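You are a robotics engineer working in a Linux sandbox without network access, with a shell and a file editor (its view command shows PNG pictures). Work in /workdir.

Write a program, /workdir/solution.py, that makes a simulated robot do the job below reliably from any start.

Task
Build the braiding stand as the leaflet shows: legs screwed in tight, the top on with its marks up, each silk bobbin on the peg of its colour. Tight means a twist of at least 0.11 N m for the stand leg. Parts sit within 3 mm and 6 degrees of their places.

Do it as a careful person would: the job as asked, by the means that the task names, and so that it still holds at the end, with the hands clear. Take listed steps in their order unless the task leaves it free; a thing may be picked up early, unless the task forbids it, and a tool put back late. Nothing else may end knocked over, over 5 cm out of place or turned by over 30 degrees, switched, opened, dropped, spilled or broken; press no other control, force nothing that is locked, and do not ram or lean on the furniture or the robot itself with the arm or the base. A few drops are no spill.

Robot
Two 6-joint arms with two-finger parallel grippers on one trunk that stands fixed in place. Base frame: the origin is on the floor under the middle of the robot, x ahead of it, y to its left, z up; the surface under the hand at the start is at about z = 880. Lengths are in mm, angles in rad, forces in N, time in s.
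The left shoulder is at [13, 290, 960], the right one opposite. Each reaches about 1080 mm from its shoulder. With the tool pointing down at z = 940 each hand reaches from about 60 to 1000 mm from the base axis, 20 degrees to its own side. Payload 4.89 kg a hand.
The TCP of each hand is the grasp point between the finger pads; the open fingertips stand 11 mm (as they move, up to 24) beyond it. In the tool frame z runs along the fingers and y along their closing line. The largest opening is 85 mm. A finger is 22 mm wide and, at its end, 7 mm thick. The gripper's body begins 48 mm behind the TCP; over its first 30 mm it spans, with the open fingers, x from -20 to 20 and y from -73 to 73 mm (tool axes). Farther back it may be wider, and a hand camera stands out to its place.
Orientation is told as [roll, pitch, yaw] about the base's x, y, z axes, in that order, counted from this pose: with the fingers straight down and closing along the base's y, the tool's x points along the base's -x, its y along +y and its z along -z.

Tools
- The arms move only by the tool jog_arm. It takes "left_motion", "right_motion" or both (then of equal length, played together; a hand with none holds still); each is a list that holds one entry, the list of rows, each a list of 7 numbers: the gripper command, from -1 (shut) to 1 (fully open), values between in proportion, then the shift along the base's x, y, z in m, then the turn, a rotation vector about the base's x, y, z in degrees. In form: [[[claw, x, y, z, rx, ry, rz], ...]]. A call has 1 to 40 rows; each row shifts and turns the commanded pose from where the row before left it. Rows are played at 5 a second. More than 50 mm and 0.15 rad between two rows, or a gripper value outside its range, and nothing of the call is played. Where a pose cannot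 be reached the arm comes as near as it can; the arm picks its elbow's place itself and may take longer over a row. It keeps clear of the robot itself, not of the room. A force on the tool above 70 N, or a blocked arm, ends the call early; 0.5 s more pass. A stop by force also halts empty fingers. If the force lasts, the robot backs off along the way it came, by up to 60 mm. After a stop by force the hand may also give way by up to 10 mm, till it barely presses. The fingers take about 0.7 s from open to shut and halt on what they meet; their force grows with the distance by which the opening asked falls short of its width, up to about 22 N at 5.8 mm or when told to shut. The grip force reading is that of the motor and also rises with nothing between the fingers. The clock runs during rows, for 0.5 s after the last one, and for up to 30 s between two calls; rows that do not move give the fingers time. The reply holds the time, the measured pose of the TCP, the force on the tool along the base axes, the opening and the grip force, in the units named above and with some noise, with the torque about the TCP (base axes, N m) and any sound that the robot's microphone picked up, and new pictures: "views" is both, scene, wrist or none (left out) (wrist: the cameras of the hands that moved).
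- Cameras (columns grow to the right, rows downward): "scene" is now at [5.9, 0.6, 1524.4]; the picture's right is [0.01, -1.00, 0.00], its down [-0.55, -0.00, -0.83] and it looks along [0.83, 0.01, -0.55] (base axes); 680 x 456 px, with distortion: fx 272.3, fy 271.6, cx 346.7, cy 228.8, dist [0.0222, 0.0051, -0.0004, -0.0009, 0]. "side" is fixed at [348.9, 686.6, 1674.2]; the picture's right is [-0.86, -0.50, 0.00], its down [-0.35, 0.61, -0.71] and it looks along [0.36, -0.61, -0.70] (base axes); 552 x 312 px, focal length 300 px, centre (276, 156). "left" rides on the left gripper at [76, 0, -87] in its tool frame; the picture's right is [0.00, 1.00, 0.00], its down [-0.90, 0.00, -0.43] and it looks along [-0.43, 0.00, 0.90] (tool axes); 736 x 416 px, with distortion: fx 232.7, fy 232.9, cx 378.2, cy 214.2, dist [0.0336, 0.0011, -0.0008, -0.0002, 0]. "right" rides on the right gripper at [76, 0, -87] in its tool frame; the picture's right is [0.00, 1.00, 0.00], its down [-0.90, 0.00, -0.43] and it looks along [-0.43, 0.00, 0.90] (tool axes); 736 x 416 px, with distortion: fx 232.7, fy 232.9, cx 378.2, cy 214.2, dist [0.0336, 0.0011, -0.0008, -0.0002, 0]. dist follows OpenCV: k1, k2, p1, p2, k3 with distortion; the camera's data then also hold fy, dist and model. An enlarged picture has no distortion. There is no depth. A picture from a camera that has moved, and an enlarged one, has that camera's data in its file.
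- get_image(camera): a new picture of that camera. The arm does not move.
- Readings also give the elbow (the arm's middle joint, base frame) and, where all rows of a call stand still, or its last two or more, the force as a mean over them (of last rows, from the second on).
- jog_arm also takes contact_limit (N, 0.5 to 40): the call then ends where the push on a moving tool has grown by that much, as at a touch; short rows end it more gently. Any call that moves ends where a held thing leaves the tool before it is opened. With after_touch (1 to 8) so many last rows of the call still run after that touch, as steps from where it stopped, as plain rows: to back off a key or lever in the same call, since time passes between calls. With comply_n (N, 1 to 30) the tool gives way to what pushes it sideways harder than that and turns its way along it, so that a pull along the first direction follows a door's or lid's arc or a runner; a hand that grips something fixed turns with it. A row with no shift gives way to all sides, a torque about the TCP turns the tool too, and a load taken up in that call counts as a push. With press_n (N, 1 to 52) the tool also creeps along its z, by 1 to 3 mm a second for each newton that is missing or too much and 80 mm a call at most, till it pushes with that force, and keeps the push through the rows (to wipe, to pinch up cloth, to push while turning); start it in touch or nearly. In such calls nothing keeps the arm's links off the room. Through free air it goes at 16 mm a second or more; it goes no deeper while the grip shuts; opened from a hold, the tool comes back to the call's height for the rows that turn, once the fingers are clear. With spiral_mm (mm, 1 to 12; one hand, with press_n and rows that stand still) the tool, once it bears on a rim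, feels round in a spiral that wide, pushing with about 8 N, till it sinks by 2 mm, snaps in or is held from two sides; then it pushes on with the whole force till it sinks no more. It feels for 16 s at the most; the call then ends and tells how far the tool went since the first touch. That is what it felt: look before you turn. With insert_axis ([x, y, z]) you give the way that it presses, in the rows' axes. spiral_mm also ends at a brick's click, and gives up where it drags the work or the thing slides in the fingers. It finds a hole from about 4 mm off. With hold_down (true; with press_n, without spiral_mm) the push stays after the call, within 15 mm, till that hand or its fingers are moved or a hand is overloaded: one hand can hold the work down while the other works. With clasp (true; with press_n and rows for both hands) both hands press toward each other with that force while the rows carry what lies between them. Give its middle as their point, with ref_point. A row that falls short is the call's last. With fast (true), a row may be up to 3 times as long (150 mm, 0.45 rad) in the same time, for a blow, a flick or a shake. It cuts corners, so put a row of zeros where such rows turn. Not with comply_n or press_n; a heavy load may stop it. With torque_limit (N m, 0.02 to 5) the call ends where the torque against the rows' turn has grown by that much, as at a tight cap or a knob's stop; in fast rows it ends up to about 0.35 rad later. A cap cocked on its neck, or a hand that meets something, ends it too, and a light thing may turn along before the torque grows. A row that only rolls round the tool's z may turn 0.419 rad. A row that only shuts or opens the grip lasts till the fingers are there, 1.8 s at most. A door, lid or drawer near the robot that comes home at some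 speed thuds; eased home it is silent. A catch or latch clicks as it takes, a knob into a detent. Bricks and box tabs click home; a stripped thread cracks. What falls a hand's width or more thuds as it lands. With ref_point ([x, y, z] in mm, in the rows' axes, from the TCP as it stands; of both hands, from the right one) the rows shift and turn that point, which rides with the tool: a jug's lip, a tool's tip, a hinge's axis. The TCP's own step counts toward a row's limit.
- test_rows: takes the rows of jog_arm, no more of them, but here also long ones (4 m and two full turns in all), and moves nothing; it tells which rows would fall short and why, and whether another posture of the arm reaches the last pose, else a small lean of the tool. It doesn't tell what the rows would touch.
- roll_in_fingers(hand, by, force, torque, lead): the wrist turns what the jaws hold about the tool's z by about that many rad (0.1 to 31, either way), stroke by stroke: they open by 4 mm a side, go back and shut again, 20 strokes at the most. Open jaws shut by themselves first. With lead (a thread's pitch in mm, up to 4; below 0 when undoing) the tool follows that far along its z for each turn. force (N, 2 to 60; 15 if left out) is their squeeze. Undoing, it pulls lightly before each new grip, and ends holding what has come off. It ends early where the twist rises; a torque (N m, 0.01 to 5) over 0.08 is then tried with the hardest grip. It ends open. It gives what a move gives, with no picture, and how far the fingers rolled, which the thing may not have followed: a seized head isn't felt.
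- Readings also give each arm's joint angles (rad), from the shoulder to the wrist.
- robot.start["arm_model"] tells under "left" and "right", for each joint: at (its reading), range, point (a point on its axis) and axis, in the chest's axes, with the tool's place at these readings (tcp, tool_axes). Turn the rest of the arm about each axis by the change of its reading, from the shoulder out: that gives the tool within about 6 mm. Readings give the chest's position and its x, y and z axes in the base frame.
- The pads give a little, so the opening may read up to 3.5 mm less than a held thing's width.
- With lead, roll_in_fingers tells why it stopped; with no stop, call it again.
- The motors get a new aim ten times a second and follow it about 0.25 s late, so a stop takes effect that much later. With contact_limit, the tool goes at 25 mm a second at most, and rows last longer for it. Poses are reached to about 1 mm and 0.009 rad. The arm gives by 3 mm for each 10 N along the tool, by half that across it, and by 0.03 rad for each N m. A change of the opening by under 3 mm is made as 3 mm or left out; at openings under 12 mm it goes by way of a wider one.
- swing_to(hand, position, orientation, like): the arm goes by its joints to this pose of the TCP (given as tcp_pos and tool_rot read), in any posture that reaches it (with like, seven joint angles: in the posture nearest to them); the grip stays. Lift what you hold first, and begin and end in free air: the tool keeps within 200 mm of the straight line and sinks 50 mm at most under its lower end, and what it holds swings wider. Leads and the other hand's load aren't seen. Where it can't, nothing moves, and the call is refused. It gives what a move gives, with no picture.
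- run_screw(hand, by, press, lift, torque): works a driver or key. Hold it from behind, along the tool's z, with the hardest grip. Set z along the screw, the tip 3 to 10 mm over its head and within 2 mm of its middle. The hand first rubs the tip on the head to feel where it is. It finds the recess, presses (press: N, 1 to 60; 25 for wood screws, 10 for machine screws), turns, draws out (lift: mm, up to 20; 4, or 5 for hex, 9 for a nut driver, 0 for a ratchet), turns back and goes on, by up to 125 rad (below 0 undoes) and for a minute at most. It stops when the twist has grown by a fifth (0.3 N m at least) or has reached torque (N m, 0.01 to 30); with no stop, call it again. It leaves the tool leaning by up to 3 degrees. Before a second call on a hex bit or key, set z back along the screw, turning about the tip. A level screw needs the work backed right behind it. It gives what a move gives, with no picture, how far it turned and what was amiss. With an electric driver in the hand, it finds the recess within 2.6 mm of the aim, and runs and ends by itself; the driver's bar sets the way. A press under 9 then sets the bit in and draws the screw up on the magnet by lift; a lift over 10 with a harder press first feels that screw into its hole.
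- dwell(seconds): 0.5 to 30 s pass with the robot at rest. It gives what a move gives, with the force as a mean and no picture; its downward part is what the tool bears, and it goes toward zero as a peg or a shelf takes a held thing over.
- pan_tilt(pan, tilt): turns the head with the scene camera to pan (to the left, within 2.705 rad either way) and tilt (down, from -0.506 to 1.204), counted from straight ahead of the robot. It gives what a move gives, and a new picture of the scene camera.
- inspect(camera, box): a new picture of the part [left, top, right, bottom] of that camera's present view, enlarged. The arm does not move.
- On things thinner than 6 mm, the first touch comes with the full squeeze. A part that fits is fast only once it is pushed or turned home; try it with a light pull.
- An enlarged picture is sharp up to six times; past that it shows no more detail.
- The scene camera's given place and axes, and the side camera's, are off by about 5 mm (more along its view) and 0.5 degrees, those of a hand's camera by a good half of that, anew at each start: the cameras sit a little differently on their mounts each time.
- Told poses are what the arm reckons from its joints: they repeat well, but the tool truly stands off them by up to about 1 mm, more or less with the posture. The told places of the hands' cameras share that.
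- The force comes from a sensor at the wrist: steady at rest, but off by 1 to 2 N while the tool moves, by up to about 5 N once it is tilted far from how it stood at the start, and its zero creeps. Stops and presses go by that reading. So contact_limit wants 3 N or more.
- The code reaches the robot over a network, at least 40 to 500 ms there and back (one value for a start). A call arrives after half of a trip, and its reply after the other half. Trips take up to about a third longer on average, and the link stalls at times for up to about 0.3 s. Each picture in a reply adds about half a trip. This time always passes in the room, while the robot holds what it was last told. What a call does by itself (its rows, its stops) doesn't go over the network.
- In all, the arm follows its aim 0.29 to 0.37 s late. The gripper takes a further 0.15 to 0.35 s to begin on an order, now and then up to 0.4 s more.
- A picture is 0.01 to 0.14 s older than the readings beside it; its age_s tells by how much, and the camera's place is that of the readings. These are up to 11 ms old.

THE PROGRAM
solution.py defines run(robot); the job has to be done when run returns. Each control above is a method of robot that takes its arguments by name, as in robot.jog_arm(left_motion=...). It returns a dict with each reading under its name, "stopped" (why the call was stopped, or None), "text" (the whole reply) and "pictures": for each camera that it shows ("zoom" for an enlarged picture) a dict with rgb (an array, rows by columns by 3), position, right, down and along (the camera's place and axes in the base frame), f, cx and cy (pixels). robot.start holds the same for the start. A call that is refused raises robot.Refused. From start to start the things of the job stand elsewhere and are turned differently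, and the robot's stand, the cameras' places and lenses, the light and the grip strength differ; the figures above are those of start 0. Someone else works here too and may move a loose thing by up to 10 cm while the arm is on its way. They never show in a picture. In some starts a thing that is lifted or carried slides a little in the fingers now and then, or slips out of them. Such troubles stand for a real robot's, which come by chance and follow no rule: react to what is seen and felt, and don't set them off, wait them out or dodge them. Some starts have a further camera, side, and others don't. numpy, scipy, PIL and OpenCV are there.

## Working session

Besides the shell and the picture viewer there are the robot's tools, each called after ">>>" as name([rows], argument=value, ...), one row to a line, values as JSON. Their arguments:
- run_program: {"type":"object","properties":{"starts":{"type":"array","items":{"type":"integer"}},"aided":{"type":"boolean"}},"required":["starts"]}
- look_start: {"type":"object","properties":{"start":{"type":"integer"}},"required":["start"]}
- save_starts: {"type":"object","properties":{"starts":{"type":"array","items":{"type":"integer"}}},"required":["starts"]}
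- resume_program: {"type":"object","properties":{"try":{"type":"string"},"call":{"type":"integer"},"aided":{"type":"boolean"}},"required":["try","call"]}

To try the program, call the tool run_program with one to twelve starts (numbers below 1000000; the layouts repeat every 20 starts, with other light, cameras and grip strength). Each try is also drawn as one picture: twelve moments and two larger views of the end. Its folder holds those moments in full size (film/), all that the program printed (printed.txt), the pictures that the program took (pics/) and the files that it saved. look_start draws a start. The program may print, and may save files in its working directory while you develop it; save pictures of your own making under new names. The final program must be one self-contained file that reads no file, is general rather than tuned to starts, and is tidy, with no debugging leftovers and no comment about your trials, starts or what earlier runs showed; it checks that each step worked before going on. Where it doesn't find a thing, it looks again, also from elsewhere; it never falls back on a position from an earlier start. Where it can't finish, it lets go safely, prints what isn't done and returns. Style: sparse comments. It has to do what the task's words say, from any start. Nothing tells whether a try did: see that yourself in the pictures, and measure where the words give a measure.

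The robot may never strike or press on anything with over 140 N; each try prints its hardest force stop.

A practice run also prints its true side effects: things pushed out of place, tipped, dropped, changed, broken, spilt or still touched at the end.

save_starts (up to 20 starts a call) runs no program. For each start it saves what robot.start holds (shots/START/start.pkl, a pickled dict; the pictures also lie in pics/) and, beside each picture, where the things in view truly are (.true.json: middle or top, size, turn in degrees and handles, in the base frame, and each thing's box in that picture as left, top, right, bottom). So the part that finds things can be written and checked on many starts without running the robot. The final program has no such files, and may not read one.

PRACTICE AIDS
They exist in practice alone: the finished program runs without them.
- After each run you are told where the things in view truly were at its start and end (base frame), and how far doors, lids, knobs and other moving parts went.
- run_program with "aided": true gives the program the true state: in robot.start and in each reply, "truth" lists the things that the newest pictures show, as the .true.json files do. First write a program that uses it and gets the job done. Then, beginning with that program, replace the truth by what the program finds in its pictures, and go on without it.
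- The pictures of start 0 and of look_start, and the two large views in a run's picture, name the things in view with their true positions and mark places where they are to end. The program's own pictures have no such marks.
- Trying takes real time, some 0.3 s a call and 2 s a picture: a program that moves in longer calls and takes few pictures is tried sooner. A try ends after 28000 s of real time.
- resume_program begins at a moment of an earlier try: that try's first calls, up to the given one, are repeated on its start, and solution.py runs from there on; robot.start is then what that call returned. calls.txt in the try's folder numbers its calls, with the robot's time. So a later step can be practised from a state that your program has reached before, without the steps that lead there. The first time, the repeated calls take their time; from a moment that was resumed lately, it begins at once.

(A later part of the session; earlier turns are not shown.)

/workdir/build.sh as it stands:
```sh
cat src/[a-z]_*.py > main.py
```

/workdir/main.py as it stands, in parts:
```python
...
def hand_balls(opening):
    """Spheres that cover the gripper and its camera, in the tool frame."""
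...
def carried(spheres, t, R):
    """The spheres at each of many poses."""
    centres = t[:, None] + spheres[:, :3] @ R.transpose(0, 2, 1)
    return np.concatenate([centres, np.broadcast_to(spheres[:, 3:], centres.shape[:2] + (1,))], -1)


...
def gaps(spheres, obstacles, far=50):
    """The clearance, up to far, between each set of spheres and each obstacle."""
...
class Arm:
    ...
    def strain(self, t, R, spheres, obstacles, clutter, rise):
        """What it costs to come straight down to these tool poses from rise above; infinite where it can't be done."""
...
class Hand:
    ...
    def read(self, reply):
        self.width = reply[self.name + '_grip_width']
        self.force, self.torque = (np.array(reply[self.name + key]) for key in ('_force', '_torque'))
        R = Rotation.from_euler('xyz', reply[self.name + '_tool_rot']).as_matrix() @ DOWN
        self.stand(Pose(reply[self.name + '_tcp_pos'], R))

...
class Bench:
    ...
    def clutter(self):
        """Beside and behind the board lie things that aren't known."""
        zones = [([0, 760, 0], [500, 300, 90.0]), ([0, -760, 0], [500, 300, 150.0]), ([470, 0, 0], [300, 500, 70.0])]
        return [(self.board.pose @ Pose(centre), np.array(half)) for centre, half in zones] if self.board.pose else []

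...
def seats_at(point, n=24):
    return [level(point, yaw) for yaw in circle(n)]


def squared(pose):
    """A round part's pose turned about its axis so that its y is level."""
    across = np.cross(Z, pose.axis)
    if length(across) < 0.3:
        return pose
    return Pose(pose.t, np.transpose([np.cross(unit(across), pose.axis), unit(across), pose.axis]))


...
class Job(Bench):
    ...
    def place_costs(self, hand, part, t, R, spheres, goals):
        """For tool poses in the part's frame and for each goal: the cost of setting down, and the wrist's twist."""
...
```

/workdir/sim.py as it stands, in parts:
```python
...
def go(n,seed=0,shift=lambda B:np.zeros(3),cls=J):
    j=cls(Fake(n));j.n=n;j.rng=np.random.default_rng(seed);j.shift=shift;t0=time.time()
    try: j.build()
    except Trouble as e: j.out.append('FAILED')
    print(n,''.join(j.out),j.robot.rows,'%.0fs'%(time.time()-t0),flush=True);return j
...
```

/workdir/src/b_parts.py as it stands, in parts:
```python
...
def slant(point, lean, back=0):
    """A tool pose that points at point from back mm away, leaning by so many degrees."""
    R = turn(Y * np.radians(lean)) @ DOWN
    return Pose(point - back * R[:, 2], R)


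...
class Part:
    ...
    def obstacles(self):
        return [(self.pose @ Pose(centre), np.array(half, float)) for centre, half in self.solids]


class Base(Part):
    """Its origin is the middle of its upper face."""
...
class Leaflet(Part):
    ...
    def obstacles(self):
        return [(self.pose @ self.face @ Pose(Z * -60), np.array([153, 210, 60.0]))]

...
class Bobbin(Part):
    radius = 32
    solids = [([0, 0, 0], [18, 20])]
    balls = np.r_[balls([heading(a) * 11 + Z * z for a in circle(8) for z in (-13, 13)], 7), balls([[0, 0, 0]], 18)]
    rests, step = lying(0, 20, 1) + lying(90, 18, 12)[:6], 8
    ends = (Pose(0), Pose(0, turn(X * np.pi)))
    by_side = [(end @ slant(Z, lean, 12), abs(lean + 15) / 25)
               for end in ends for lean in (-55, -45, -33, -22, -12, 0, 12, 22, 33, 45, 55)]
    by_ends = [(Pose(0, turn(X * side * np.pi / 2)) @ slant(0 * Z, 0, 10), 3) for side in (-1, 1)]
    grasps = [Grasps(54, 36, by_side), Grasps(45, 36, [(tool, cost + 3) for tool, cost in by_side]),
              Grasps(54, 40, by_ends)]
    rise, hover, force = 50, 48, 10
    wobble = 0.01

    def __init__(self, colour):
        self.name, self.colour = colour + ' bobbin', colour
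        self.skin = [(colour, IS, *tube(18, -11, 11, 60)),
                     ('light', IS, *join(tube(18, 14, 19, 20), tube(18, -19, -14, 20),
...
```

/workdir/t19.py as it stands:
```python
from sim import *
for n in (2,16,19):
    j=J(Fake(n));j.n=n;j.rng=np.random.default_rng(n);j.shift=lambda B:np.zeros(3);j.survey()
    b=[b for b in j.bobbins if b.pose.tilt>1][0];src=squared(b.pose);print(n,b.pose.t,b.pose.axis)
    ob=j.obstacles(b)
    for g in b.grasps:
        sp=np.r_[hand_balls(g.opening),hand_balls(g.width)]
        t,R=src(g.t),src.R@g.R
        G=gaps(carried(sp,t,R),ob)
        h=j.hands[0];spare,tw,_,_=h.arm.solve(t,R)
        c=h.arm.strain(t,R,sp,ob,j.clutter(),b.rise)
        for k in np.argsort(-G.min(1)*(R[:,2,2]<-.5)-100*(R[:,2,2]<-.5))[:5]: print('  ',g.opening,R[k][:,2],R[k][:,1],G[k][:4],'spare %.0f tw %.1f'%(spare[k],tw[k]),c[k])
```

```bash
cd /workdir; python3 - <<'E'
s=open('src/b_parts.py').read()
s=s.replace('''               for end in ends for lean in (-55, -45, -33, -22, -12, 0, 12, 22, 33, 45, 55)]
''','''               for end in ends for lean in (-55, -45, -33, -22, -12, 0, 12, 22, 33, 45, 55)]
    by_side += [(end @ slant(Z * 10, lean, 14), 4) for end in ends for lean in (-55, -45, -33, 33, 45, 55)]
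''')
open('src/b_parts.py','w').write(s)
E
sh build.sh; python3 t19.py | cut -c1-120; python3 sim.py 2 16 19
```

```text
2 [849. 267. 897.] [ 0.99 -0.12  0.  ]
   54 [ 0.83 -0.1  -0.54] [-0.12 -0.99  0.  ] [ 3.35  2.79 50.    2.08] spare 308 tw 3.1 inf
   54 [ 0.7  -0.09 -0.71] [-0.12 -0.99  0.  ] [ 3.33  4.93 50.    1.27] spare 287 tw 3.1 inf
   54 [ 0.7  -0.09 -0.71] [ 0.12  0.99 -0.  ] [ 3.33  4.93 50.    1.27] spare 287 tw -0.1 16.42788694278054
   54 [ 0.57 -0.07 -0.82] [-0.12 -0.99  0.  ] [ 3.64  5.63 50.    0.89] spare 259 tw 3.0 inf
   54 [ 0.57 -0.07 -0.82] [ 0.12  0.99 -0.  ] [ 3.64  5.63 50.    0.89] spare 259 tw -0.1 14.34973016034634
   45 [ 0.57 -0.07 -0.82] [-0.12 -0.99  0.  ] [ 3.64  6.3  50.    5.12] spare 259 tw 3.0 inf
   45 [ 0.57 -0.07 -0.82] [ 0.12  0.99 -0.  ] [ 3.64  6.3  50.    5.12] spare 259 tw -0.1 10.926352758066969
   45 [ 0.7  -0.09 -0.71] [ 0.12  0.99 -0.  ] [ 3.33  5.33 50.    5.14] spare 287 tw -0.1 13.43174566925324
   45 [ 0.7  -0.09 -0.71] [-0.12 -0.99  0.  ] [ 3.33  5.71 50.    5.14] spare 287 tw 3.1 inf
   45 [ 0.83 -0.1  -0.54] [-0.12 -0.99  0.  ] [ 3.35  2.7  50.    5.34] spare 308 tw 3.1 inf
   54 [-0.06 -0.5  -0.87] [-0.99  0.12 -0.  ] [ 0.86 -3.92 50.   16.85] spare 102 tw 1.3 inf
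   54 [-0.06 -0.5  -0.87] [ 0.99 -0.12  0.  ] [ 0.86 -3.92 50.   16.85] spare 102 tw -1.9 inf
   54 [-0.09 -0.7  -0.71] [ 0.99 -0.12  0.  ] [ 0.84 -4.11 50.   16.04] spare 98 tw -2.0 inf
   54 [-0.09 -0.7  -0.71] [-0.99  0.12 -0.  ] [ 0.84 -4.11 50.   16.04] spare 98 tw 1.1 inf
   54 [-0.03 -0.26 -0.97] [-0.99  0.12 -0.  ] [ 1.7  -4.22 50.   18.16] spare 102 tw 1.4 inf
16 [849. 167. 897.] [-1.   -0.02  0.  ]
   54 [ 0.57  0.01 -0.82] [-0.02  1.    0.  ] [ 3.64  8.31 50.    0.21] spare 224 tw 0.2 inf
   54 [ 0.57  0.01 -0.82] [ 0.02 -1.    0.  ] [ 3.64  8.31 50.    0.21] spare 224 tw -3.0 inf
   54 [ 0.71  0.01 -0.71] [-0.02  1.    0.  ] [ 3.33  5.33 50.    0.19] spare 250 tw 0.2 inf
   54 [ 0.71  0.01 -0.71] [ 0.02 -1.    0.  ] [ 3.33  6.77 50.    0.19] spare 250 tw -3.0 inf
   54 [ 0.84  0.01 -0.54] [ 0.02 -1.    0.  ] [ 3.35  3.92 50.    0.17] spare 267 tw -3.0 inf
   45 [ 0.84  0.01 -0.54] [ 0.02 -1.    0.  ] [ 3.35  3.9  50.    3.31] spare 267 tw -3.0 inf
   45 [ 0.71  0.01 -0.71] [-0.02  1.    0.  ] [ 3.33  5.33 50.    3.14] spare 250 tw 0.2 16.416715082224872
   45 [ 0.71  0.01 -0.71] [ 0.02 -1.    0.  ] [ 3.33  6.77 50.    3.14] spare 250 tw -3.0 inf
   45 [ 0.57  0.01 -0.82] [-0.02  1.    0.  ] [ 3.64  8.74 50.    2.83] spare 224 tw 0.2 11.249836029522621
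   45 [ 0.57  0.01 -0.82] [ 0.02 -1.    0.  ] [ 3.64  8.74 50.    2.83] spare 224 tw -3.0 inf
   54 [ 0.01 -0.71 -0.71] [ 1.    0.02 -0.  ] [ 0.84 -3.7  50.   19.26] spare 128 tw -1.7 inf
   54 [ 0.01 -0.71 -0.71] [-1.   -0.02  0.  ] [ 0.84 -3.7  50.   19.26] spare 128 tw 1.5 inf
   54 [ 0.01 -0.5  -0.87] [-1.   -0.02  0.  ] [ 0.86 -3.74 50.   20.07] spare 114 tw 1.6 inf
   54 [ 0.01 -0.5  -0.87] [ 1.    0.02 -0.  ] [ 0.86 -3.74 50.   20.07] spare 114 tw -1.6 inf
   54 [ 0.02 -0.87 -0.5 ] [-1.   -0.02  0.  ] [ 1.66 -3.78 50.   19.27] spare 136 tw 1.4 inf
19 [858. 143. 897.] [-1.   -0.09  0.  ]
   54 [ 0.57  0.05 -0.82] [-0.09  1.    0.  ] [ 3.64 14.26 50.   17.89] spare 202 tw 0.3 5.313463690852414
   54 [ 0.57  0.05 -0.82] [ 0.09 -1.    0.  ] [ 3.64 14.26 50.   17.89] spare 202 tw -2.9 5.313463690852414
   54 [ 0.84  0.07 -0.54] [ 0.09 -1.    0.  ] [ 3.35  5.82 50.   17.74] spare 242 tw -2.9 inf
   54 [ 0.7   0.06 -0.71] [-0.09  1.    0.  ] [ 3.33  5.33 50.   17.81] spare 226 tw 0.2 8.625742813646937
   54 [ 0.7   0.06 -0.71] [ 0.09 -1.    0.  ] [ 3.33 11.43 50.   17.81] spare 226 tw -2.9 6.046121772900647
   45 [ 0.57  0.05 -0.82] [-0.09  1.    0.  ] [ 3.64 14.27 50.   20.18] spare 202 tw 0.3 5.312347995733507
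   45 [ 0.57  0.05 -0.82] [ 0.09 -1.    0.  ] [ 3.64 14.27 50.   20.18] spare 202 tw -2.9 5.312347995733507
   45 [ 0.84  0.07 -0.54] [ 0.09 -1.    0.  ] [ 3.35  5.82 50.   22.3 ] spare 242 tw -2.9 inf
   45 [ 0.7   0.06 -0.71] [-0.09  1.    0.  ] [ 3.33  5.33 50.   22.37] spare 226 tw 0.2 8.625742813646937
   45 [ 0.7   0.06 -0.71] [ 0.09 -1.    0.  ] [ 3.33 11.84 50.   22.37] spare 226 tw -2.9 5.9455982978987025
   54 [-0.  0. -1.] [1.   0.09 0.  ] [ 3.31  2.77 50.   17.79] spare 59 tw -1.3 13.302406261366912
   54 [-0.  0. -1.] [-1.   -0.09  0.  ] [ 3.31  2.77 50.   12.33] spare 59 tw 1.8 13.67675344989689
   54 [ 0.02 -0.26 -0.97] [ 1.    0.09 -0.  ] [ 1.7   2.63 50.   40.46] spare 86 tw -1.4 12.799402244578722
   54 [-0.02  0.26 -0.97] [ 1.    0.09 -0.  ] [ 1.7   2.71 50.    3.28] spare 30 tw -1.2 20.95247716551839
   54 [ 0.02 -0.26 -0.97] [-1.   -0.09  0.  ] [ 1.7   2.63 50.   24.84] spare 86 tw 1.8 12.799402244578722
2 Lr0/44>0 Lr35/44>35 Ll0/44Lr0/44>0 Lr0/44>0 Tl0/72>0 Yl45/54>45 Gl45/54>45 Bl32/54>33 [no hand can bring the red bobbin to its place][no hand can bring the red bobbin to its place][no hand can bring the red bobbin to its place][no hand can bring the red bobbin to its place][no hand can bring the red bobbin to its place][no hand can bring the red bobbin to its place]FAILED 1212 18s
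16 Lr0/44>0 Lr0/44>0 Lr0/44>0 Lr0/44>0 Tl0/72>0 Rl32/54>32 Bl45/54>45 Gl44/54>44 [no hand can bring the yellow bobbin to its place][no hand can bring the yellow bobbin to its place][no hand can bring the yellow bobbin to its place][no hand can bring the yellow bobbin to its place][no hand can bring the yellow bobbin to its place][no hand can bring the yellow bobbin to its place]FAILED 1216 23s
19 Lr0/44>0 Lr0/44>0 Lr0/44>0 Lr0/44>0 Tl0/72>0 Gl45/54>45 Rl32/54>32 Bl45/54>45 Yl35/54>board Yl57/54>32  1346 7s
```

```bash
cd /workdir; sed -i 's/slant(Z \* 10, lean, 14), 4)/slant(Z * 10, lean, 14), 9)/' src/b_parts.py; sh build.sh; cat > t19.py <<'E'
from sim import *
j=go(int(sys.argv[1]),int(sys.argv[1]))
b=[b for b in j.bobbins if not b.done][0];src=squared(b.pose);print(b.name,b.pose.t,b.pose.axis)
ob=j.obstacles(b);h=j.hands[0]
seats = [seat @ end for end in Bobbin.ends for seat in seats_at(Base.pegs[b.colour] + Z * 20)]
for g in b.grasps:
    sp=np.r_[hand_balls(g.opening),hand_balls(g.width)]
    t,R=src(g.t),src.R@g.R
    c=h.arm.strain(t,R,sp,ob,j.clutter(),b.rise)
    print(g.opening,np.isfinite(c).sum())
    for k in np.flatnonzero(np.isfinite(c)):
        pc,tw=j.place_costs(h,b,g.t[[k]],g.R[[k]],sp,[j.base.pose@s for s in seats])
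        print('  ',R[k][:,2],c[k],pc.min())
    t,R=src(g.t),src.R@g.R
    G=gaps(carried(sp,t,R),ob)
    for k in np.argsort(-G.min(1)*(R[:,2,2]<-.5)-100*(R[:,2,2]<-.5))[:3]: print('    ',R[k][:,2],G[k].argmin(),G[k].min(),[gaps(carried(sp,t[[k]]+Z*z,R[[k]]),ob).min().round(1) for z in (10,20,30,40,50)])
E
python3 t19.py 2
```

```text
2 Lr0/44>0 Lr35/44>35 Ll0/44Lr0/44>0 Lr0/44>0 Tl0/72>0 Yl21/54>21 Gl21/54>21 Bl21/54>21 [no hand can bring the red bobbin to its place][no hand can bring the red bobbin to its place][no hand can bring the red bobbin to its place][no hand can bring the red bobbin to its place][no hand can bring the red bobbin to its place][no hand can bring the red bobbin to its place]FAILED 1231 20s
red bobbin [849. 267. 897.] [ 0.99 -0.12  0.  ]
54 0
     [ 0.83 -0.1  -0.54] 3 2.0777647099729544 [np.float64(5.9), np.float64(10.5), np.float64(14.2), np.float64(12.3), np.float64(11.9)]
     [ 0.7  -0.09 -0.71] 3 1.2711389965538284 [np.float64(4.6), np.float64(9.1), np.float64(13.8), np.float64(18.7), np.float64(23.2)]
     [ 0.7  -0.09 -0.71] 3 1.2711389965538284 [np.float64(4.6), np.float64(9.1), np.float64(13.8), np.float64(18.7), np.float64(23.2)]
45 0
     [ 0.57 -0.07 -0.82] 0 3.6448026894769328 [np.float64(6.1), np.float64(9.0), np.float64(12.9), np.float64(17.3), np.float64(21.9)]
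     [ 0.57 -0.07 -0.82] 0 3.6448026894769328 [np.float64(6.1), np.float64(9.0), np.float64(12.9), np.float64(17.3), np.float64(21.9)]
     [ 0.7  -0.09 -0.71] 0 3.3345357613271744 [np.float64(6.5), np.float64(9.7), np.float64(13.7), np.float64(18.1), np.float64(22.8)]
54 0
     [-0.06 -0.5  -0.87] 1 -3.922653925336135 [np.float64(0.9), np.float64(10.9), np.float64(16.9), np.float64(16.9), np.float64(16.9)]
     [-0.06 -0.5  -0.87] 1 -3.922653925336135 [np.float64(0.9), np.float64(10.9), np.float64(16.9), np.float64(16.9), np.float64(16.9)]
     [-0.09 -0.7  -0.71] 1 -4.109665992944429 [np.float64(0.5), np.float64(10.5), np.float64(16.0), np.float64(16.0), np.float64(16.1)]
```

```bash
cd /workdir; python3 - <<'E'
s=open('src/b_parts.py').read()
s=s.replace('''slant(0 * Z, 0, 10), 3) for side in (-1, 1)]''','''slant(0 * Z, 0, back), back / 3)
               for side in (-1, 1) for back in (10, 20)]''')
open('src/b_parts.py','w').write(s)
E
sh build.sh; python3 sim.py 2 16 19 & python3 - <<'E'
from sim import *
for n in (2,16,19):
    for seed in (100,101,102): go(n,seed)
E
wait
```

```text
2 Lr0/44>0 Lr35/44>35 Ll0/44Lr0/44>0 Lr0/44>0 Tl0/72>0 Yl21/54>21 Gl21/54>21 Bl21/54>21 Rl0/54>board Rl35/54>54  1332 3s
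2 Lr0/44>0 Lr35/44>35 Ll0/44Lr0/44>0 Lr0/44>0 Tl0/72>0 Gl21/54>21 Rl21/54>21 Bl22/54>21 Yl0/54>board Yl35/54>54  1360 6s
16 Lr0/44>0 Lr0/44>0 Lr0/44>0 Lr0/44>0 Tl0/72>0 Rl21/54>21 Bl32/54>32 Gl21/54>21 Yl0/54>board Yl34/54>55  1340 8s
2 Lr0/44>0 Lr35/44>35 Ll0/44Lr0/44>0 Lr0/44>0 Tl0/72>0 Rl21/54>21 Bl22/54>21 Gl21/54>21 Yl0/54>board Yl35/54>54  1387 8s
2 Lr0/44>0 Lr35/44>35 Ll0/44Lr0/44>0 Lr0/44>0 Tl0/72>0 Gl21/54>21 Yl21/54>21 Rl22/54>21 Bl0/54>board Bl35/54>54  1345 4s
19 Lr0/44>0 Lr0/44>0 Lr0/44>0 Lr0/44>0 Tl0/72>0 Gr22/54>21 Rl22/54>22 Bl45/54>45 Yl14/54>board Yl57/54>32  1346 8s
16 Lr0/44>0 Lr0/44>0 Lr0/44>0 Lr0/44>0 Tl0/72>0 Rl21/54>21 Gr21/54>21 Bl21/54>21 Yl0/54>board Yl34/54>55  1328 6s
16 Lr0/44>0 Lr0/44>0 Lr0/44>0 Lr0/44>0 Tl0/72>0 Bl21/54>21 Rr21/54>21 Gr21/54>21 Yl0/54>board Yl35/54>55  1357 6s
16 Lr0/44>0 Lr0/44>0 Lr0/44>0 Lr0/44>0 Tl0/72>0 Yr21/54>21 Gr21/54>21 Rr21/54>21 Bl0/54>board Bl34/54>55  1311 4s
19 Lr0/44>0 Lr0/44>0 Lr0/44>0 Lr0/44>0 Tl0/72>0 Bl21/54>22 Yl22/54>22 Rr21/54>21 Gl34/54>55  1341 7s
19 Lr0/44>0 Lr0/44>0 Lr0/44>0 Lr0/44>0 Tl0/72>0 Gr22/54>21 Yl22/54>21 Br21/54>21 Rl34/54>54  1352 6s
19 Lr0/44>0 Lr0/44>0 Lr0/44>0 Lr0/44>0 Tl0/72>0 Rl21/54>22 Bl21/54>22 Yr21/54>21 Gl34/54>55  1298 6s
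```

```bash
cd /workdir; ls runs; ls runs/009_start0; ls runs/009_start0/pics | head -12; cat runs/009_start0/printed.txt | cut -c1-220 | tail -50; head -30 runs/009_start0/calls.txt | cut -c1-150
```

```text
002_start0
003_start0
004_start0
005_start0
006_start0
007_start14
007_start2
007_start5
008_start0
008_start10
008_start11
008_start12
008_start13
008_start15
008_start16
008_start19
008_start4
008_start9
009_start0
009_start10
009_start11
009_start12
009_start13
009_start15
009_start16
009_start19
009_start4
009_start9
calls.txt
film
film.png
log.pkl
out.txt
pics
printed.txt
solution.py
000_left.json
000_left.png
000_right.json
000_right.png
000_scene.json
000_scene.png
000_side.json
000_side.png
004_scene.json
004_scene.png
005_zoom.json
005_zoom.png
1 2.9 s jog_arm
2 5.5 s jog_arm
3 5.7 s get_image
4 5.9 s inspect
5 6.2 s inspect
6 6.4 s inspect
7 10.5 s jog_arm
8 10.8 s inspect
9 14.4 s jog_arm
10 14.7 s inspect
11 19.0 s jog_arm
12 19.3 s inspect
13 22.8 s jog_arm
14 23.0 s inspect
15 24.5 s jog_arm
16 24.8 s inspect
17 27.6 s jog_arm
18 30.3 s jog_arm
19 30.5 s get_image
20 31.9 s jog_arm
21 32.2 s inspect
22 34.0 s jog_arm
23 34.3 s inspect
24 36.2 s jog_arm
25 37.9 s jog_arm
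26 39.7 s jog_arm
27 40.8 s jog_arm
28 44.0 s jog_arm
29 48.8 s jog_arm
30 49.1 s inspect
```

```bash
cd /workdir; cat solution.py | tail -n +55 | head -150
```

```text
    def __init__(s,robot):
        s.robot=robot;s.start=robot.start;s.Refused=robot.Refused;s.log=[];s.clock=0;s.n=0
    def __getattr__(s,name):
        def call(**kw):
            t=time.time();r=getattr(s.robot,name)(**kw);dt=time.time()-t
            c=r.get('clock',s.clock);s.n+=1
            s.log.append(dict(n=s.n,name=name,kw=kw,real=dt,sim=c-s.clock,at=t,reply={k:(v if k!='pictures' else {a:{x:y for x,y in b.items() if x!='rgb'} for a,b in v.items()}) for k,v in r.items()}))
            s.clock=c
            pickle.dump(s.log,open('log.pkl','wb'))
            return r
        return call
def run(robot):
    robot=Logged(robot);st=robot.start;t0=time.time()
    L=Arm(robot,'left',st);A=Arm(robot,'right',st)
    import sys;sys.stdout=open('out.txt','w',buffering=1)
    CAM=np.array([76,0,-87.]);AIM=np.array([-0.17,0,0.985])
    L.go([330,520,1200],ori());A.go([330,-520,1200],ori())
    r=robot.get_image(camera='scene');sc=r['pictures']['scene']
    B=np.array(max(tr(r,'stand leg'),key=lambda l:l[0][1])[0])-[168,-190,0];B[2]=916
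    top=tr(r,'round stand top')[0];bobs=tr(r,'silk bobbin')
    for dy in (300,0,-300): zoom_at(robot,'scene',sc,B+[100,dy,30],170)
    def view(H,p,R,tg,half,**kw):
        r=H.go(p,R,views='wrist',**kw);zoom_at(robot,H.name,r['pictures'][H.name],tg,half)
    def aim(H,P,R,D,half): view(H,P-R@(CAM+D*AIM),R,P,half)
    for H,sg in ((L,1),(A,-1)):
        aim(H,B,lean(180,15),260,100)
        aim(H,B,lean(sg*90,-25)if 0 else ori(yaw=-sg*100,pitch=25),230,130)
        aim(H,B,ori(yaw=sg*30,pitch=0),230,130)
        if H is L:
            T=np.array(top[0]);T[2]=910
            aim(H,T,ori(),220,90)
            g=T+[0,46.5,4.5];L.claw=72/42.5-1
            view(L,g+[0,0,30],ori(),T,90)
            L.go(g,step=5,contact_limit=6,views='wrist');L.show('down')
            L.grip(0);L.show('top grip');print(tr(robot.get_image(camera='left'),'round stand top'))
            view(L,g+[0,0,40],ori(),T+[0,0,40],90,step=15);L.show('top up');print(tr(L.r,'round stand top'))
            view(L,g+[-30,0,180],ori(yaw=-35),T+[-30,0,180],90);L.show('top up');print(tr(L.r,'round stand top'))
            L.go(g+[0,0,10],ori());L.go(g+[0,0,-4],step=4,contact_limit=5);L.show('put');L.grip(72);L.go(L.pos+[0,0,60])
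            ly=[b for b in bobs if b[2]>45]
            if ly:
                P=np.array(ly[0][0]);print(ly)
                aim(L,P+[0,20,0],ori(),260,50);aim(L,P,lean(170,35),200,40);aim(L,P,lean(60,35),200,40)
                L.go(L.pos+[0,0,100])
            L.go([330,520,1200],ori())
    A.claw=54/42.5-1
    up=[np.array(b[0]) for b in bobs if b[2]<45]
    b=min(up,key=lambda p:p[0]-B[0]+0.3*abs(p[1]-B[1]+200));print('bob',b-B)
    R=lean(180 if b[1]-B[1]<-150 else -160,22)
    g=np.array([b[0],b[1],924.])
    A.go(g+[-30,0,200],R) if b[0]-B[0]<90 else A.go(g+[-60,0,200],R)
    view(A,g+[-5,0,55],R,b,45)
    view(A,g,R,b,35,step=15);A.show('down')
    A.grip(0);A.show('bob grip')
    view(A,g+[0,0,65],R,b+[0,0,65],35,step=20);A.show();print(tr(A.r,'silk bobbin'))
    R2=lean(-110,22);p=B+[-36,-102,32]
    view(A,p+[0,0,42],R2,p,45);print(tr(A.r,'silk bobbin'))
    view(A,p+[0,0,31],R2,p,45);print(tr(A.r,'silk bobbin'))
    A.go(p+[0,0,-4],step=5,contact_limit=4,views='wrist');A.show('peg');print(tr(A.r,'silk bobbin'))
    A.grip(54);view(A,p+[0,0,55],R2,p,45);print(tr(A.r,'silk bobbin'))
    A.claw=44/42.5-1
    A.go(B+[0,-150,230],ori())
    leg=B+[168,-190,0]
    view(A,leg+[0,0,195],ori(),leg+[0,0,80],60)
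    A.go(leg+[0,0,129],step=25,views='wrist');A.grip(0);A.show('grip')
    view(A,leg+[0,0,185],ori(),leg+[0,0,140],70,step=25)
    k=int(top[1])%4
    A.go(leg+[[-10,0,185],[-70,0,185],[-130,150,185],[-140,-60,185]][k])
    A.jog([[0.3,0,0,0,0,0,0]]+[[0.3,0,0.003,0,0,0,0]]*3+[[0.3,0,0,0.03,0,0,0]]*3);A.claw=.3;A.show('drop')
    aim(A,B+[50,-150,0],ori(),380,200);print(tr(A.r,'stand leg'))
    A.go([330,-520,1200],ori())
    for dy in (0,-300): r=zoom_at(robot,'scene',sc,B+[100,dy,30],170)
    print(tr(r,'stand leg'))
    print('real',time.time()-t0)
```

```bash
cd /workdir; for d in 006_start0 007_start2 007_start5; do echo == $d; cut -c1-200 runs/$d/printed.txt | tail -32; done; tail -n 45 runs/007_start2/solution.py
```

```text
== 006_start0
([640.0, -22.0, 995.0], -40.0, 0, [907.0, 1083.0]) [([603.0, 15.0, 917.0], -90.0, 0, [892.0, 942.0])] [-3.4, -0.3, 20.2] [602.6, 141.4, 941.9]
roll 143.9 [ 640.3  -22.  1054.9] [-0.002, -0.014, 0.724] F [-0.4 -0.2 -0.2] T [ 0.02 -0.05  0.  ] w 36.5 0.1 stop the twist at the wrist rose to the torque asked for ['fingers rolled: 7.138', 'stroke
([640.0, -22.0, 994.0], -90.0, 0, [906.0, 1082.0]) [([603.0, 15.0, 917.0], -90.0, 0, [892.0, 942.0])] [-3.3, -0.3, 19.9] [602.7, 141.4, 941.9]
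grip 156.1 [ 769.2 -234.1 1044.3] [-0.003, -0.005, 0.002] F [ 0.  -0.2  0.2] T [0.01 0.01 0.01] w 24.0 21.6 stop None []
above 163.5 [ 566.4  -20.2 1066.1] [-0.002, 0.003, 0.002] F [-0.3  0.1 -0.5] T [ 0.   -0.02  0.  ] w 24.0 21.9 stop None []
([568.0, -21.0, 1010.0], -90.0, 1, [922.0, 1098.0])
touch 165.7 [ 566.2  -21.8 1054.8] [-0.004, 0.005, 0.002] F [-2.6 -4.   0. ] T [0.05 0.   0.  ] w 24.0 22.1 stop stopped in row 7 (right hand): the force on the tool changed by as much as was asked; t
([567.0, -22.0, 999.0], -87.0, 0, [911.0, 1087.0])
roll 230.6 [ 566.9  -22.9 1052.5] [0.005, 0.019, -2.103] F [-0.2 -0.2  0.2] T [ 0.01 -0.02  0.01] w 35.5 0.0 stop None ['fingers rolled: 17.802', 'strokes: 7']
([567.0, -22.0, 995.0], -26.0, 0, [907.0, 1083.0]) [([603.0, 15.0, 917.0], -90.0, 0, [892.0, 942.0])] [-1.2, -0.1, 19.9] [603.0, 141.3, 941.8]
roll 277.6 [ 565.5  -21.8 1051.6] [0.003, -0.005, -0.546] F [-0.3 -0.3  0. ] T [ 0.04 -0.04  0.01] w 35.5 0.1 stop the twist at the wrist rose to the torque asked for ['fingers rolled: 7.662', 'stroke
([567.0, -22.0, 994.0], -88.0, 0, [906.0, 1082.0]) [([603.0, 15.0, 917.0], -90.0, 0, [892.0, 942.0])] [-1.4, 0.1, 20.3] [603.1, 141.3, 941.8]
grip 289.1 [ 770.2 -295.5 1045. ] [0.001, -0.003, -0.002] F [-0.3 -0.4  0. ] T [ 0.05 -0.02  0.01] w 24.0 21.9 stop None []
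above 299.2 [ 642.4   53.5 1066.6] [0.0, -0.003, -0.002] F [-0.4 -0.7  0.4] T [ 0.1  -0.04  0.02] w 24.0 21.6 stop None []
([643.0, 53.0, 1010.0], -90.0, 0, [922.0, 1098.0])
touch 301.0 [ 642.5   52.8 1060.6] [0.0, -0.003, -0.004] F [-0.6  0.1  0. ] T [ 0.   -0.08  0.  ] w 24.0 21.7 stop stopped in row 6 (right hand): the force on the tool changed by as much as was asked;
([643.0, 53.0, 1004.0], -90.0, 0, [916.0, 1092.0])
spiral 318.5 [ 637.2   54.5 1057.2] [-0.01, 0.002, 0.005] F [-1.5 -3.7  6.9] T [-0.25  0.08 -0.01] w 23.0 21.5 stop None ['the right tool went since the first touch: [-4.6, 1.6, -3.5]']
([639.0, 53.0, 1004.0], -75.0, 3, [915.0, 1092.0])
roll 381.8 [ 640.1   52.2 1050.7] [0.007, -0.002, -2.085] F [-0.5  0.1 -0.3] T [-0.02 -0.06 -0.01] w 35.2 0.0 stop None ['fingers rolled: 17.802', 'strokes: 7']
([640.0, 52.0, 996.0], -14.0, 0, [908.0, 1084.0]) [([603.0, 15.0, 917.0], -90.0, 0, [892.0, 942.0])] [-0.8, -0.1, 20.2] [603.1, 141.4, 941.8]
roll 439.0 [ 640.9   52.3 1049.4] [0.0, 0.0, 0.681] F [-0.2 -0.4 -0.2] T [ 0.05 -0.01  0.  ] w 35.2 0.0 stop it turns too hard, or the strokes slip, at about 0.32 N m ['fingers rolled: 9.582', 'stroke
([640.0, 52.0, 994.0], -97.0, 0, [906.0, 1082.0]) [([603.0, 15.0, 917.0], -90.0, 0, [892.0, 942.0])] [-1.1, -0.1, 20.3] [603.1, 141.4, 941.8]
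grip 450.8 [ 769.2 -354.3 1045.1] [-0.002, -0.002, 0.002] F [-0.7 -1.4  1.5] T [ 0.03  0.03 -0.01] w 24.0 21.9 stop None []
above 461.0 [ 564.    52.1 1066.2] [0.002, -0.002, 0.002] F [-0.6 -0.3 -0.2] T [ 0.04 -0.06  0.  ] w 24.0 22.3 stop None []
([565.0, 52.0, 1009.0], -90.0, 0, [921.0, 1097.0])
touch 463.1 [ 564.6   51.9 1056.2] [0.002, -0.004, 0.002] F [ 0.5 -0.2  0.2] T [ 0.07 -0.13  0.01] w 24.0 21.9 stop stopped in row 7 (right hand): the force on the tool changed by as much as was asked
([566.0, 52.0, 999.0], -90.0, 0, [911.0, 1087.0])
roll 526.1 [ 566.2   51.8 1052.5] [0.002, 0.01, -2.096] F [-0.7  0.  -0.2] T [ 0.   -0.09 -0.01] w 35.5 0.0 stop None ['fingers rolled: 17.802', 'strokes: 7']
([566.0, 52.0, 995.0], -30.0, 0, [907.0, 1083.0]) [([603.0, 15.0, 917.0], -90.0, 0, [892.0, 942.0])] [-0.8, 0.4, 20.3] [603.1, 141.4, 941.8]
roll 571.9 [ 566.3   51.4 1051.9] [-0.002, -0.014, 0.812] F [-0.6 -0.2 -0.2] T [ 0.02 -0.08  0.  ] w 35.8 0.0 stop the twist at the wrist rose to the torque asked for ['fingers rolled: 7.138', 'stroke
([566.0, 52.0, 994.0], -89.0, 0, [906.0, 1082.0]) [([603.0, 15.0, 917.0], -90.0, 0, [892.0, 942.0])] [-0.7, 0.4, 20.4] [603.1, 141.4, 941.8]
== 007_start2
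t0 1798458345.8928092
hold 26.1 [602.5 290.9 941.2] [0.0, -0.613, -1.57] F [-4.4  0.6 20.4] T [-0.37  0.13  0.03] w 0.0 22.1 stop None []
grip 47.2 [ 770.3  -24.4 1045. ] [0.004, -0.002, -0.002] F [0.3 0.  0.2] T [0.   0.04 0.  ] w 24.1 31.2 stop None []
touch 53.9 [ 565.7  202.2 1055.9] [0.004, -0.002, -0.002] F [-0.5 -0.1 -0.4] T [0.02 0.06 0.01] w 24.1 32.0 stop stopped in row 6 (right hand): the force on the tool changed by as much as was asked; t
turn 2.23 2.95 55.8 [ 564.7  202.  1055.5] [0.002, -0.005, -2.227] F [-4.5 -4.3 -0.4] T [-0.06  0.03  0.03] w 24.1 31.6 stop None []
back 60.7 [ 565.7  202.2 1055.4] [0.003, -0.002, -2.604] F [ 0.4  0.1 -0.1] T [-0.01  0.07 -0.01] w 33.6 0.1 stop None []
turn 8.14 2.951 64.9 [ 565.2  202.4 1053.6] [0.002, 0.0, -2.229] F [-2.1 -0.2  0.4] T [-0.03  0.06  0.04] w 23.5 32.1 stop None []
back 69.2 [ 565.6  202.5 1053.5] [0.003, 0.005, -2.607] F [0.6 0.  0.4] T [-0.01  0.07  0.  ] w 33.3 0.0 stop None []
turn 14.05 2.957 73.4 [ 565.5  202.5 1052.6] [0.002, 0.004, -2.234] F [-1.7  0.1  1.7] T [-0.02  0.05  0.02] w 23.2 31.5 stop None []
back 77.7 [ 565.4  202.9 1052.3] [0.002, -0.002, -2.609] F [ 0.1 -0.2  0. ] T [0.03 0.   0.  ] w 33.3 0.1 stop None []
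turn 19.95 2.95 82.1 [ 565.4  202.9 1050.5] [0.0, 0.003, -2.229] F [0.9 0.6 0.2] T [-0.01 -0.03 -0.01] w 24.1 31.8 stop None []
back 86.5 [ 565.5  202.1 1050.4] [0.002, 0.0, -2.611] F [0.1 0.  0.3] T [-0.01  0.01  0.  ] w 33.6 0.0 stop None []
turn 23.00 0.105 89.4 [ 564.5  202.2 1050.6] [0.0, 0.002, 0.616] F [-1.6 -2.7  2.2] T [-0.04 -0.01  0.02] w 24.1 31.7 stop None []
([565.0, 202.0, 994.0], 33.0, 0, [906.0, 1082.0])
turn 25.06 2.159 94.2 [ 565.2  202.7 1050.2] [0.0, 0.003, -1.438] F [-2.4  0.4  0.5] T [-0.03  0.   -0.2 ] w 24.1 31.6 stop stopped in row 19 (right hand): the torque grew by the amount asked; the com
([565.0, 202.0, 994.0], -85.0, 0, [906.0, 1082.0])
dwell 96.5 [ 565.2  202.7 1050.2] [0.0, 0.004, -1.436] F [-2.6  0.2  0.4] T [-0.04  0.03 -0.18] w 24.1 32.0 stop None []
[([565.0, 202.0, 994.0], -85.0, 0, [906.0, 1082.0]), ([770.0, -85.0, 988.0], -90.0, 0, [900.0, 1076.0]), ([770.0, -145.0, 988.0], -90.0, 0, [900.0, 1076.0]), ([770.0, -205.0, 988.0], -90.0, 0, [900.0,
1 jog_ 7.8/2.6; 2 jog_ 7.8/2.7; 3 get_ 2.4/0.0; 4 insp 1.7/0.0; 5 insp 1.4/0.0; 6 insp 1.5/0.0; 7 jog_ 11.9/3.6; 8 insp 1.5/0.0; 9 jog_ 12.1/3.6; 10 insp 2.0/0.0; 11 jog_ 6.9/1.8; 12 insp 1.4/0.0; 13 
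== 007_start5
t0 1798458345.5558808
grip 45.6 [ 769.9 -175.3 1045.1] [0.0, -0.001, 0.004] F [ 0.1  0.1 -0.3] T [-0.03  0.01  0.  ] w 23.9 37.6 stop None []
touch 52.5 [ 565.    52.3 1056.1] [0.0, -0.002, 0.003] F [ 0.5 -0.4 -0.2] T [-0.02  0.06  0.01] w 23.9 38.3 stop stopped in row 6 (right hand): the force on the tool changed by as much as was asked; t
turn 2.40 2.951 54.4 [ 565.1   52.2 1055.7] [-0.002, 0.0, -2.395] F [-0.1  0.7 -0.5] T [-0.02 -0.03  0.01] w 23.9 37.9 stop None []
back 58.8 [ 565.1   52.3 1055.3] [0.0, 0.0, -2.774] F [ 0.6 -0.3 -0.8] T [0.03 0.09 0.01] w 33.7 0.0 stop None []
turn 8.30 2.955 63.3 [ 565.    52.3 1054.1] [0.0, 0.002, -2.398] F [ 0.6  0.2 -0.8] T [0.01 0.07 0.03] w 23.6 37.2 stop None []
back 67.7 [ 565.3   52.  1053.7] [0.0, -0.002, -2.772] F [ 0.1  0.3 -0.6] T [-0.02  0.01  0.  ] w 33.1 0.0 stop None []
turn 14.21 2.953 72.2 [ 564.9   52.1 1052.8] [0.0, -0.002, -2.396] F [ 0.   0.4 -0.2] T [-0.02  0.01  0.01] w 23.2 37.9 stop None []
back 76.6 [ 565.2   52.  1052.3] [0.0, -0.002, -2.772] F [ 0.2 -0.1 -0.8] T [ 0.03  0.03 -0.01] w 32.8 0.0 stop None []
turn 20.12 2.955 81.3 [ 565.1   52.3 1051.4] [0.0, -0.002, -2.398] F [-0.1  0.5 -0.4] T [ 0.   -0.03  0.01] w 23.9 37.7 stop None []
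back 85.7 [ 565.    52.1 1050.6] [0.0, -0.002, -2.77] F [ 0.2  0.5 -1.4] T [-0.07  0.02 -0.01] w 33.1 0.1 stop None []
turn 23.01 -0.072 88.6 [ 564.9   52.1 1050.3] [0.002, 0.0, 0.629] F [ 0.1  0.3 -1.1] T [-0.05  0.03  0.02] w 23.9 37.8 stop None []
([565.0, 52.0, 995.0], 33.0, 0, [907.0, 1083.0])
turn 25.04 1.963 93.4 [ 564.8   52.2 1049.9] [0.0, 0.0, -1.407] F [-0.3  0.2  0. ] T [-0.02 -0.01 -0.21] w 23.9 37.6 stop stopped in row 19 (right hand): the torque grew by the amount asked; the comma
([565.0, 52.0, 994.0], -84.0, 0, [906.0, 1082.0])
dwell 96.0 [ 564.8   52.2 1049.9] [0.0, 0.0, -1.405] F [-0.6  0.2 -0.1] T [-0.02 -0.08 -0.17] w 23.9 38.3 stop None []
[([565.0, 52.0, 994.0], -84.0, 0, [906.0, 1082.0]), ([770.0, -235.0, 988.0], -90.0, 0, [900.0, 1076.0]), ([770.0, -295.0, 988.0], -90.0, 0, [900.0, 1076.0]), ([770.0, -355.0, 988.0], -90.0, 0, [900.0,
1 jog_ 9.0/3.1; 2 jog_ 7.9/2.6; 3 get_ 3.1/0.0; 4 insp 2.1/0.0; 5 insp 1.8/0.0; 6 insp 2.0/0.0; 7 jog_ 15.8/5.5; 8 insp 2.2/0.0; 9 jog_ 15.6/4.7; 10 insp 1.7/0.0; 11 jog_ 6.8/2.1; 12 insp 2.1/0.0; 13 
    robot=Logged(robot);st=robot.start;print('t0',time.time())
    L=Arm(robot,'left',st);A=Arm(robot,'right',st)
    B=np.array(tr(st,'braiding stand base')[0][0]);B[2]=916
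    hold=B[1]>100
    L.go([330,520,1200],ori());A.go([330,-520,1200],ori())
    sc=robot.get_image(camera='scene')['pictures']['scene']
    for dy in (300,0,-300): zoom_at(robot,'scene',sc,B+[110,dy,30],140)
    def view(H,p,R,tg,half):
        r=H.go(p,R,views='wrist');zoom_at(robot,H.name,r['pictures'][H.name],tg,half)
    for H,sg in ((L,1),(A,-1)):
        view(H,B+[0,0,200],ori(),B,100)
        view(H,B+[0,0,110],ori(yaw=-sg*110),B,130)
        view(H,B+[0,0,90],lean(sg*90,30),B,130)
        if H is L:
            view(H,B+[130,300,180],ori(),B+[70,300,0],130)
            if hold:
                L.go(B+[0,126,80],lean(90,35));L.grip(0);L.go(B+[0,126,30],step=15)
                L.jog([[-1,0,0,0,0,0,0]]*5,press_n=20,hold_down=True,insert_axis=[0,0,-1]);L.show('hold')
            else: L.go([330,520,1200],ori())
    A.claw=44/42.5-1
    A.go(B+[0,-100,230],ori())
    leg=B+[168,-190,0]
    view(A,leg+[-20,-60,230],ori(),leg+[0,-90,80],110)
    view(A,leg+[0,0,195],ori(),leg+[0,0,80],60)
    A.go(leg+[0,0,129],step=25);A.grip(0);A.show('grip')
    A.go(leg+[0,0,185],step=25);h=B+[-37,37,0];A.go(h+[0,0,185]);
    view(A,h+[0,0,152],ori(),h+[0,0,12],30)
    A.jog([[-1,0,0,-0.003,0,0,0]]*6,contact_limit=4);A.show('touch')
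    total=0
    for k in range(8):
        q=A.r['right_joint angles'][6];room=2.95-q
        if total<22: a=min(room,23-total);n=int(np.ceil(a/0.41))
        else: a=min(room,3.0);n=int(np.ceil(a/0.12))
        A.claw=-1
        r=A.jog([[-1,0,0,0,0,0,0]]*(k>0)+[[-1,0,0,-0.0015*a/6.28/n,0,0,-np.degrees(a)/n]]*n,torque_limit=0.17)
        q2=A.r['right_joint angles'][6];total+=q2-q;A.show(f'turn {total:.2f} {q2}');print(tr(robot.get_image(camera='right'),'stand leg')[0]) if total>22 else 0
        if r['stopped']:
            robot.dwell(seconds=0.5);A.take(robot.dwell(seconds=0.5));A.show('dwell');break
        if q2>2.0:
            a=min(q2+2.95,max(27.5-total,2)) ;n=int(np.ceil(a/0.41));c=33/42.5-1
            A.jog([[c,0,0,0,0,0,0]]+[[c,0,0,0,0,0,np.degrees(a)/n]]*n);A.show('back')
    A.grip(44);A.go(A.pos+[0,0,70]);view(A,h+[0,0,200],ori(),h+[0,0,120],50)
    print(tr(A.r,'stand leg'),tr(A.r,'braiding stand base'))
    for l in robot.log: print(l['n'],l['name'][:4],'%.1f/%.1f'%(l['real'],l['sim']),end='; ')
    print('t1',time.time())
```

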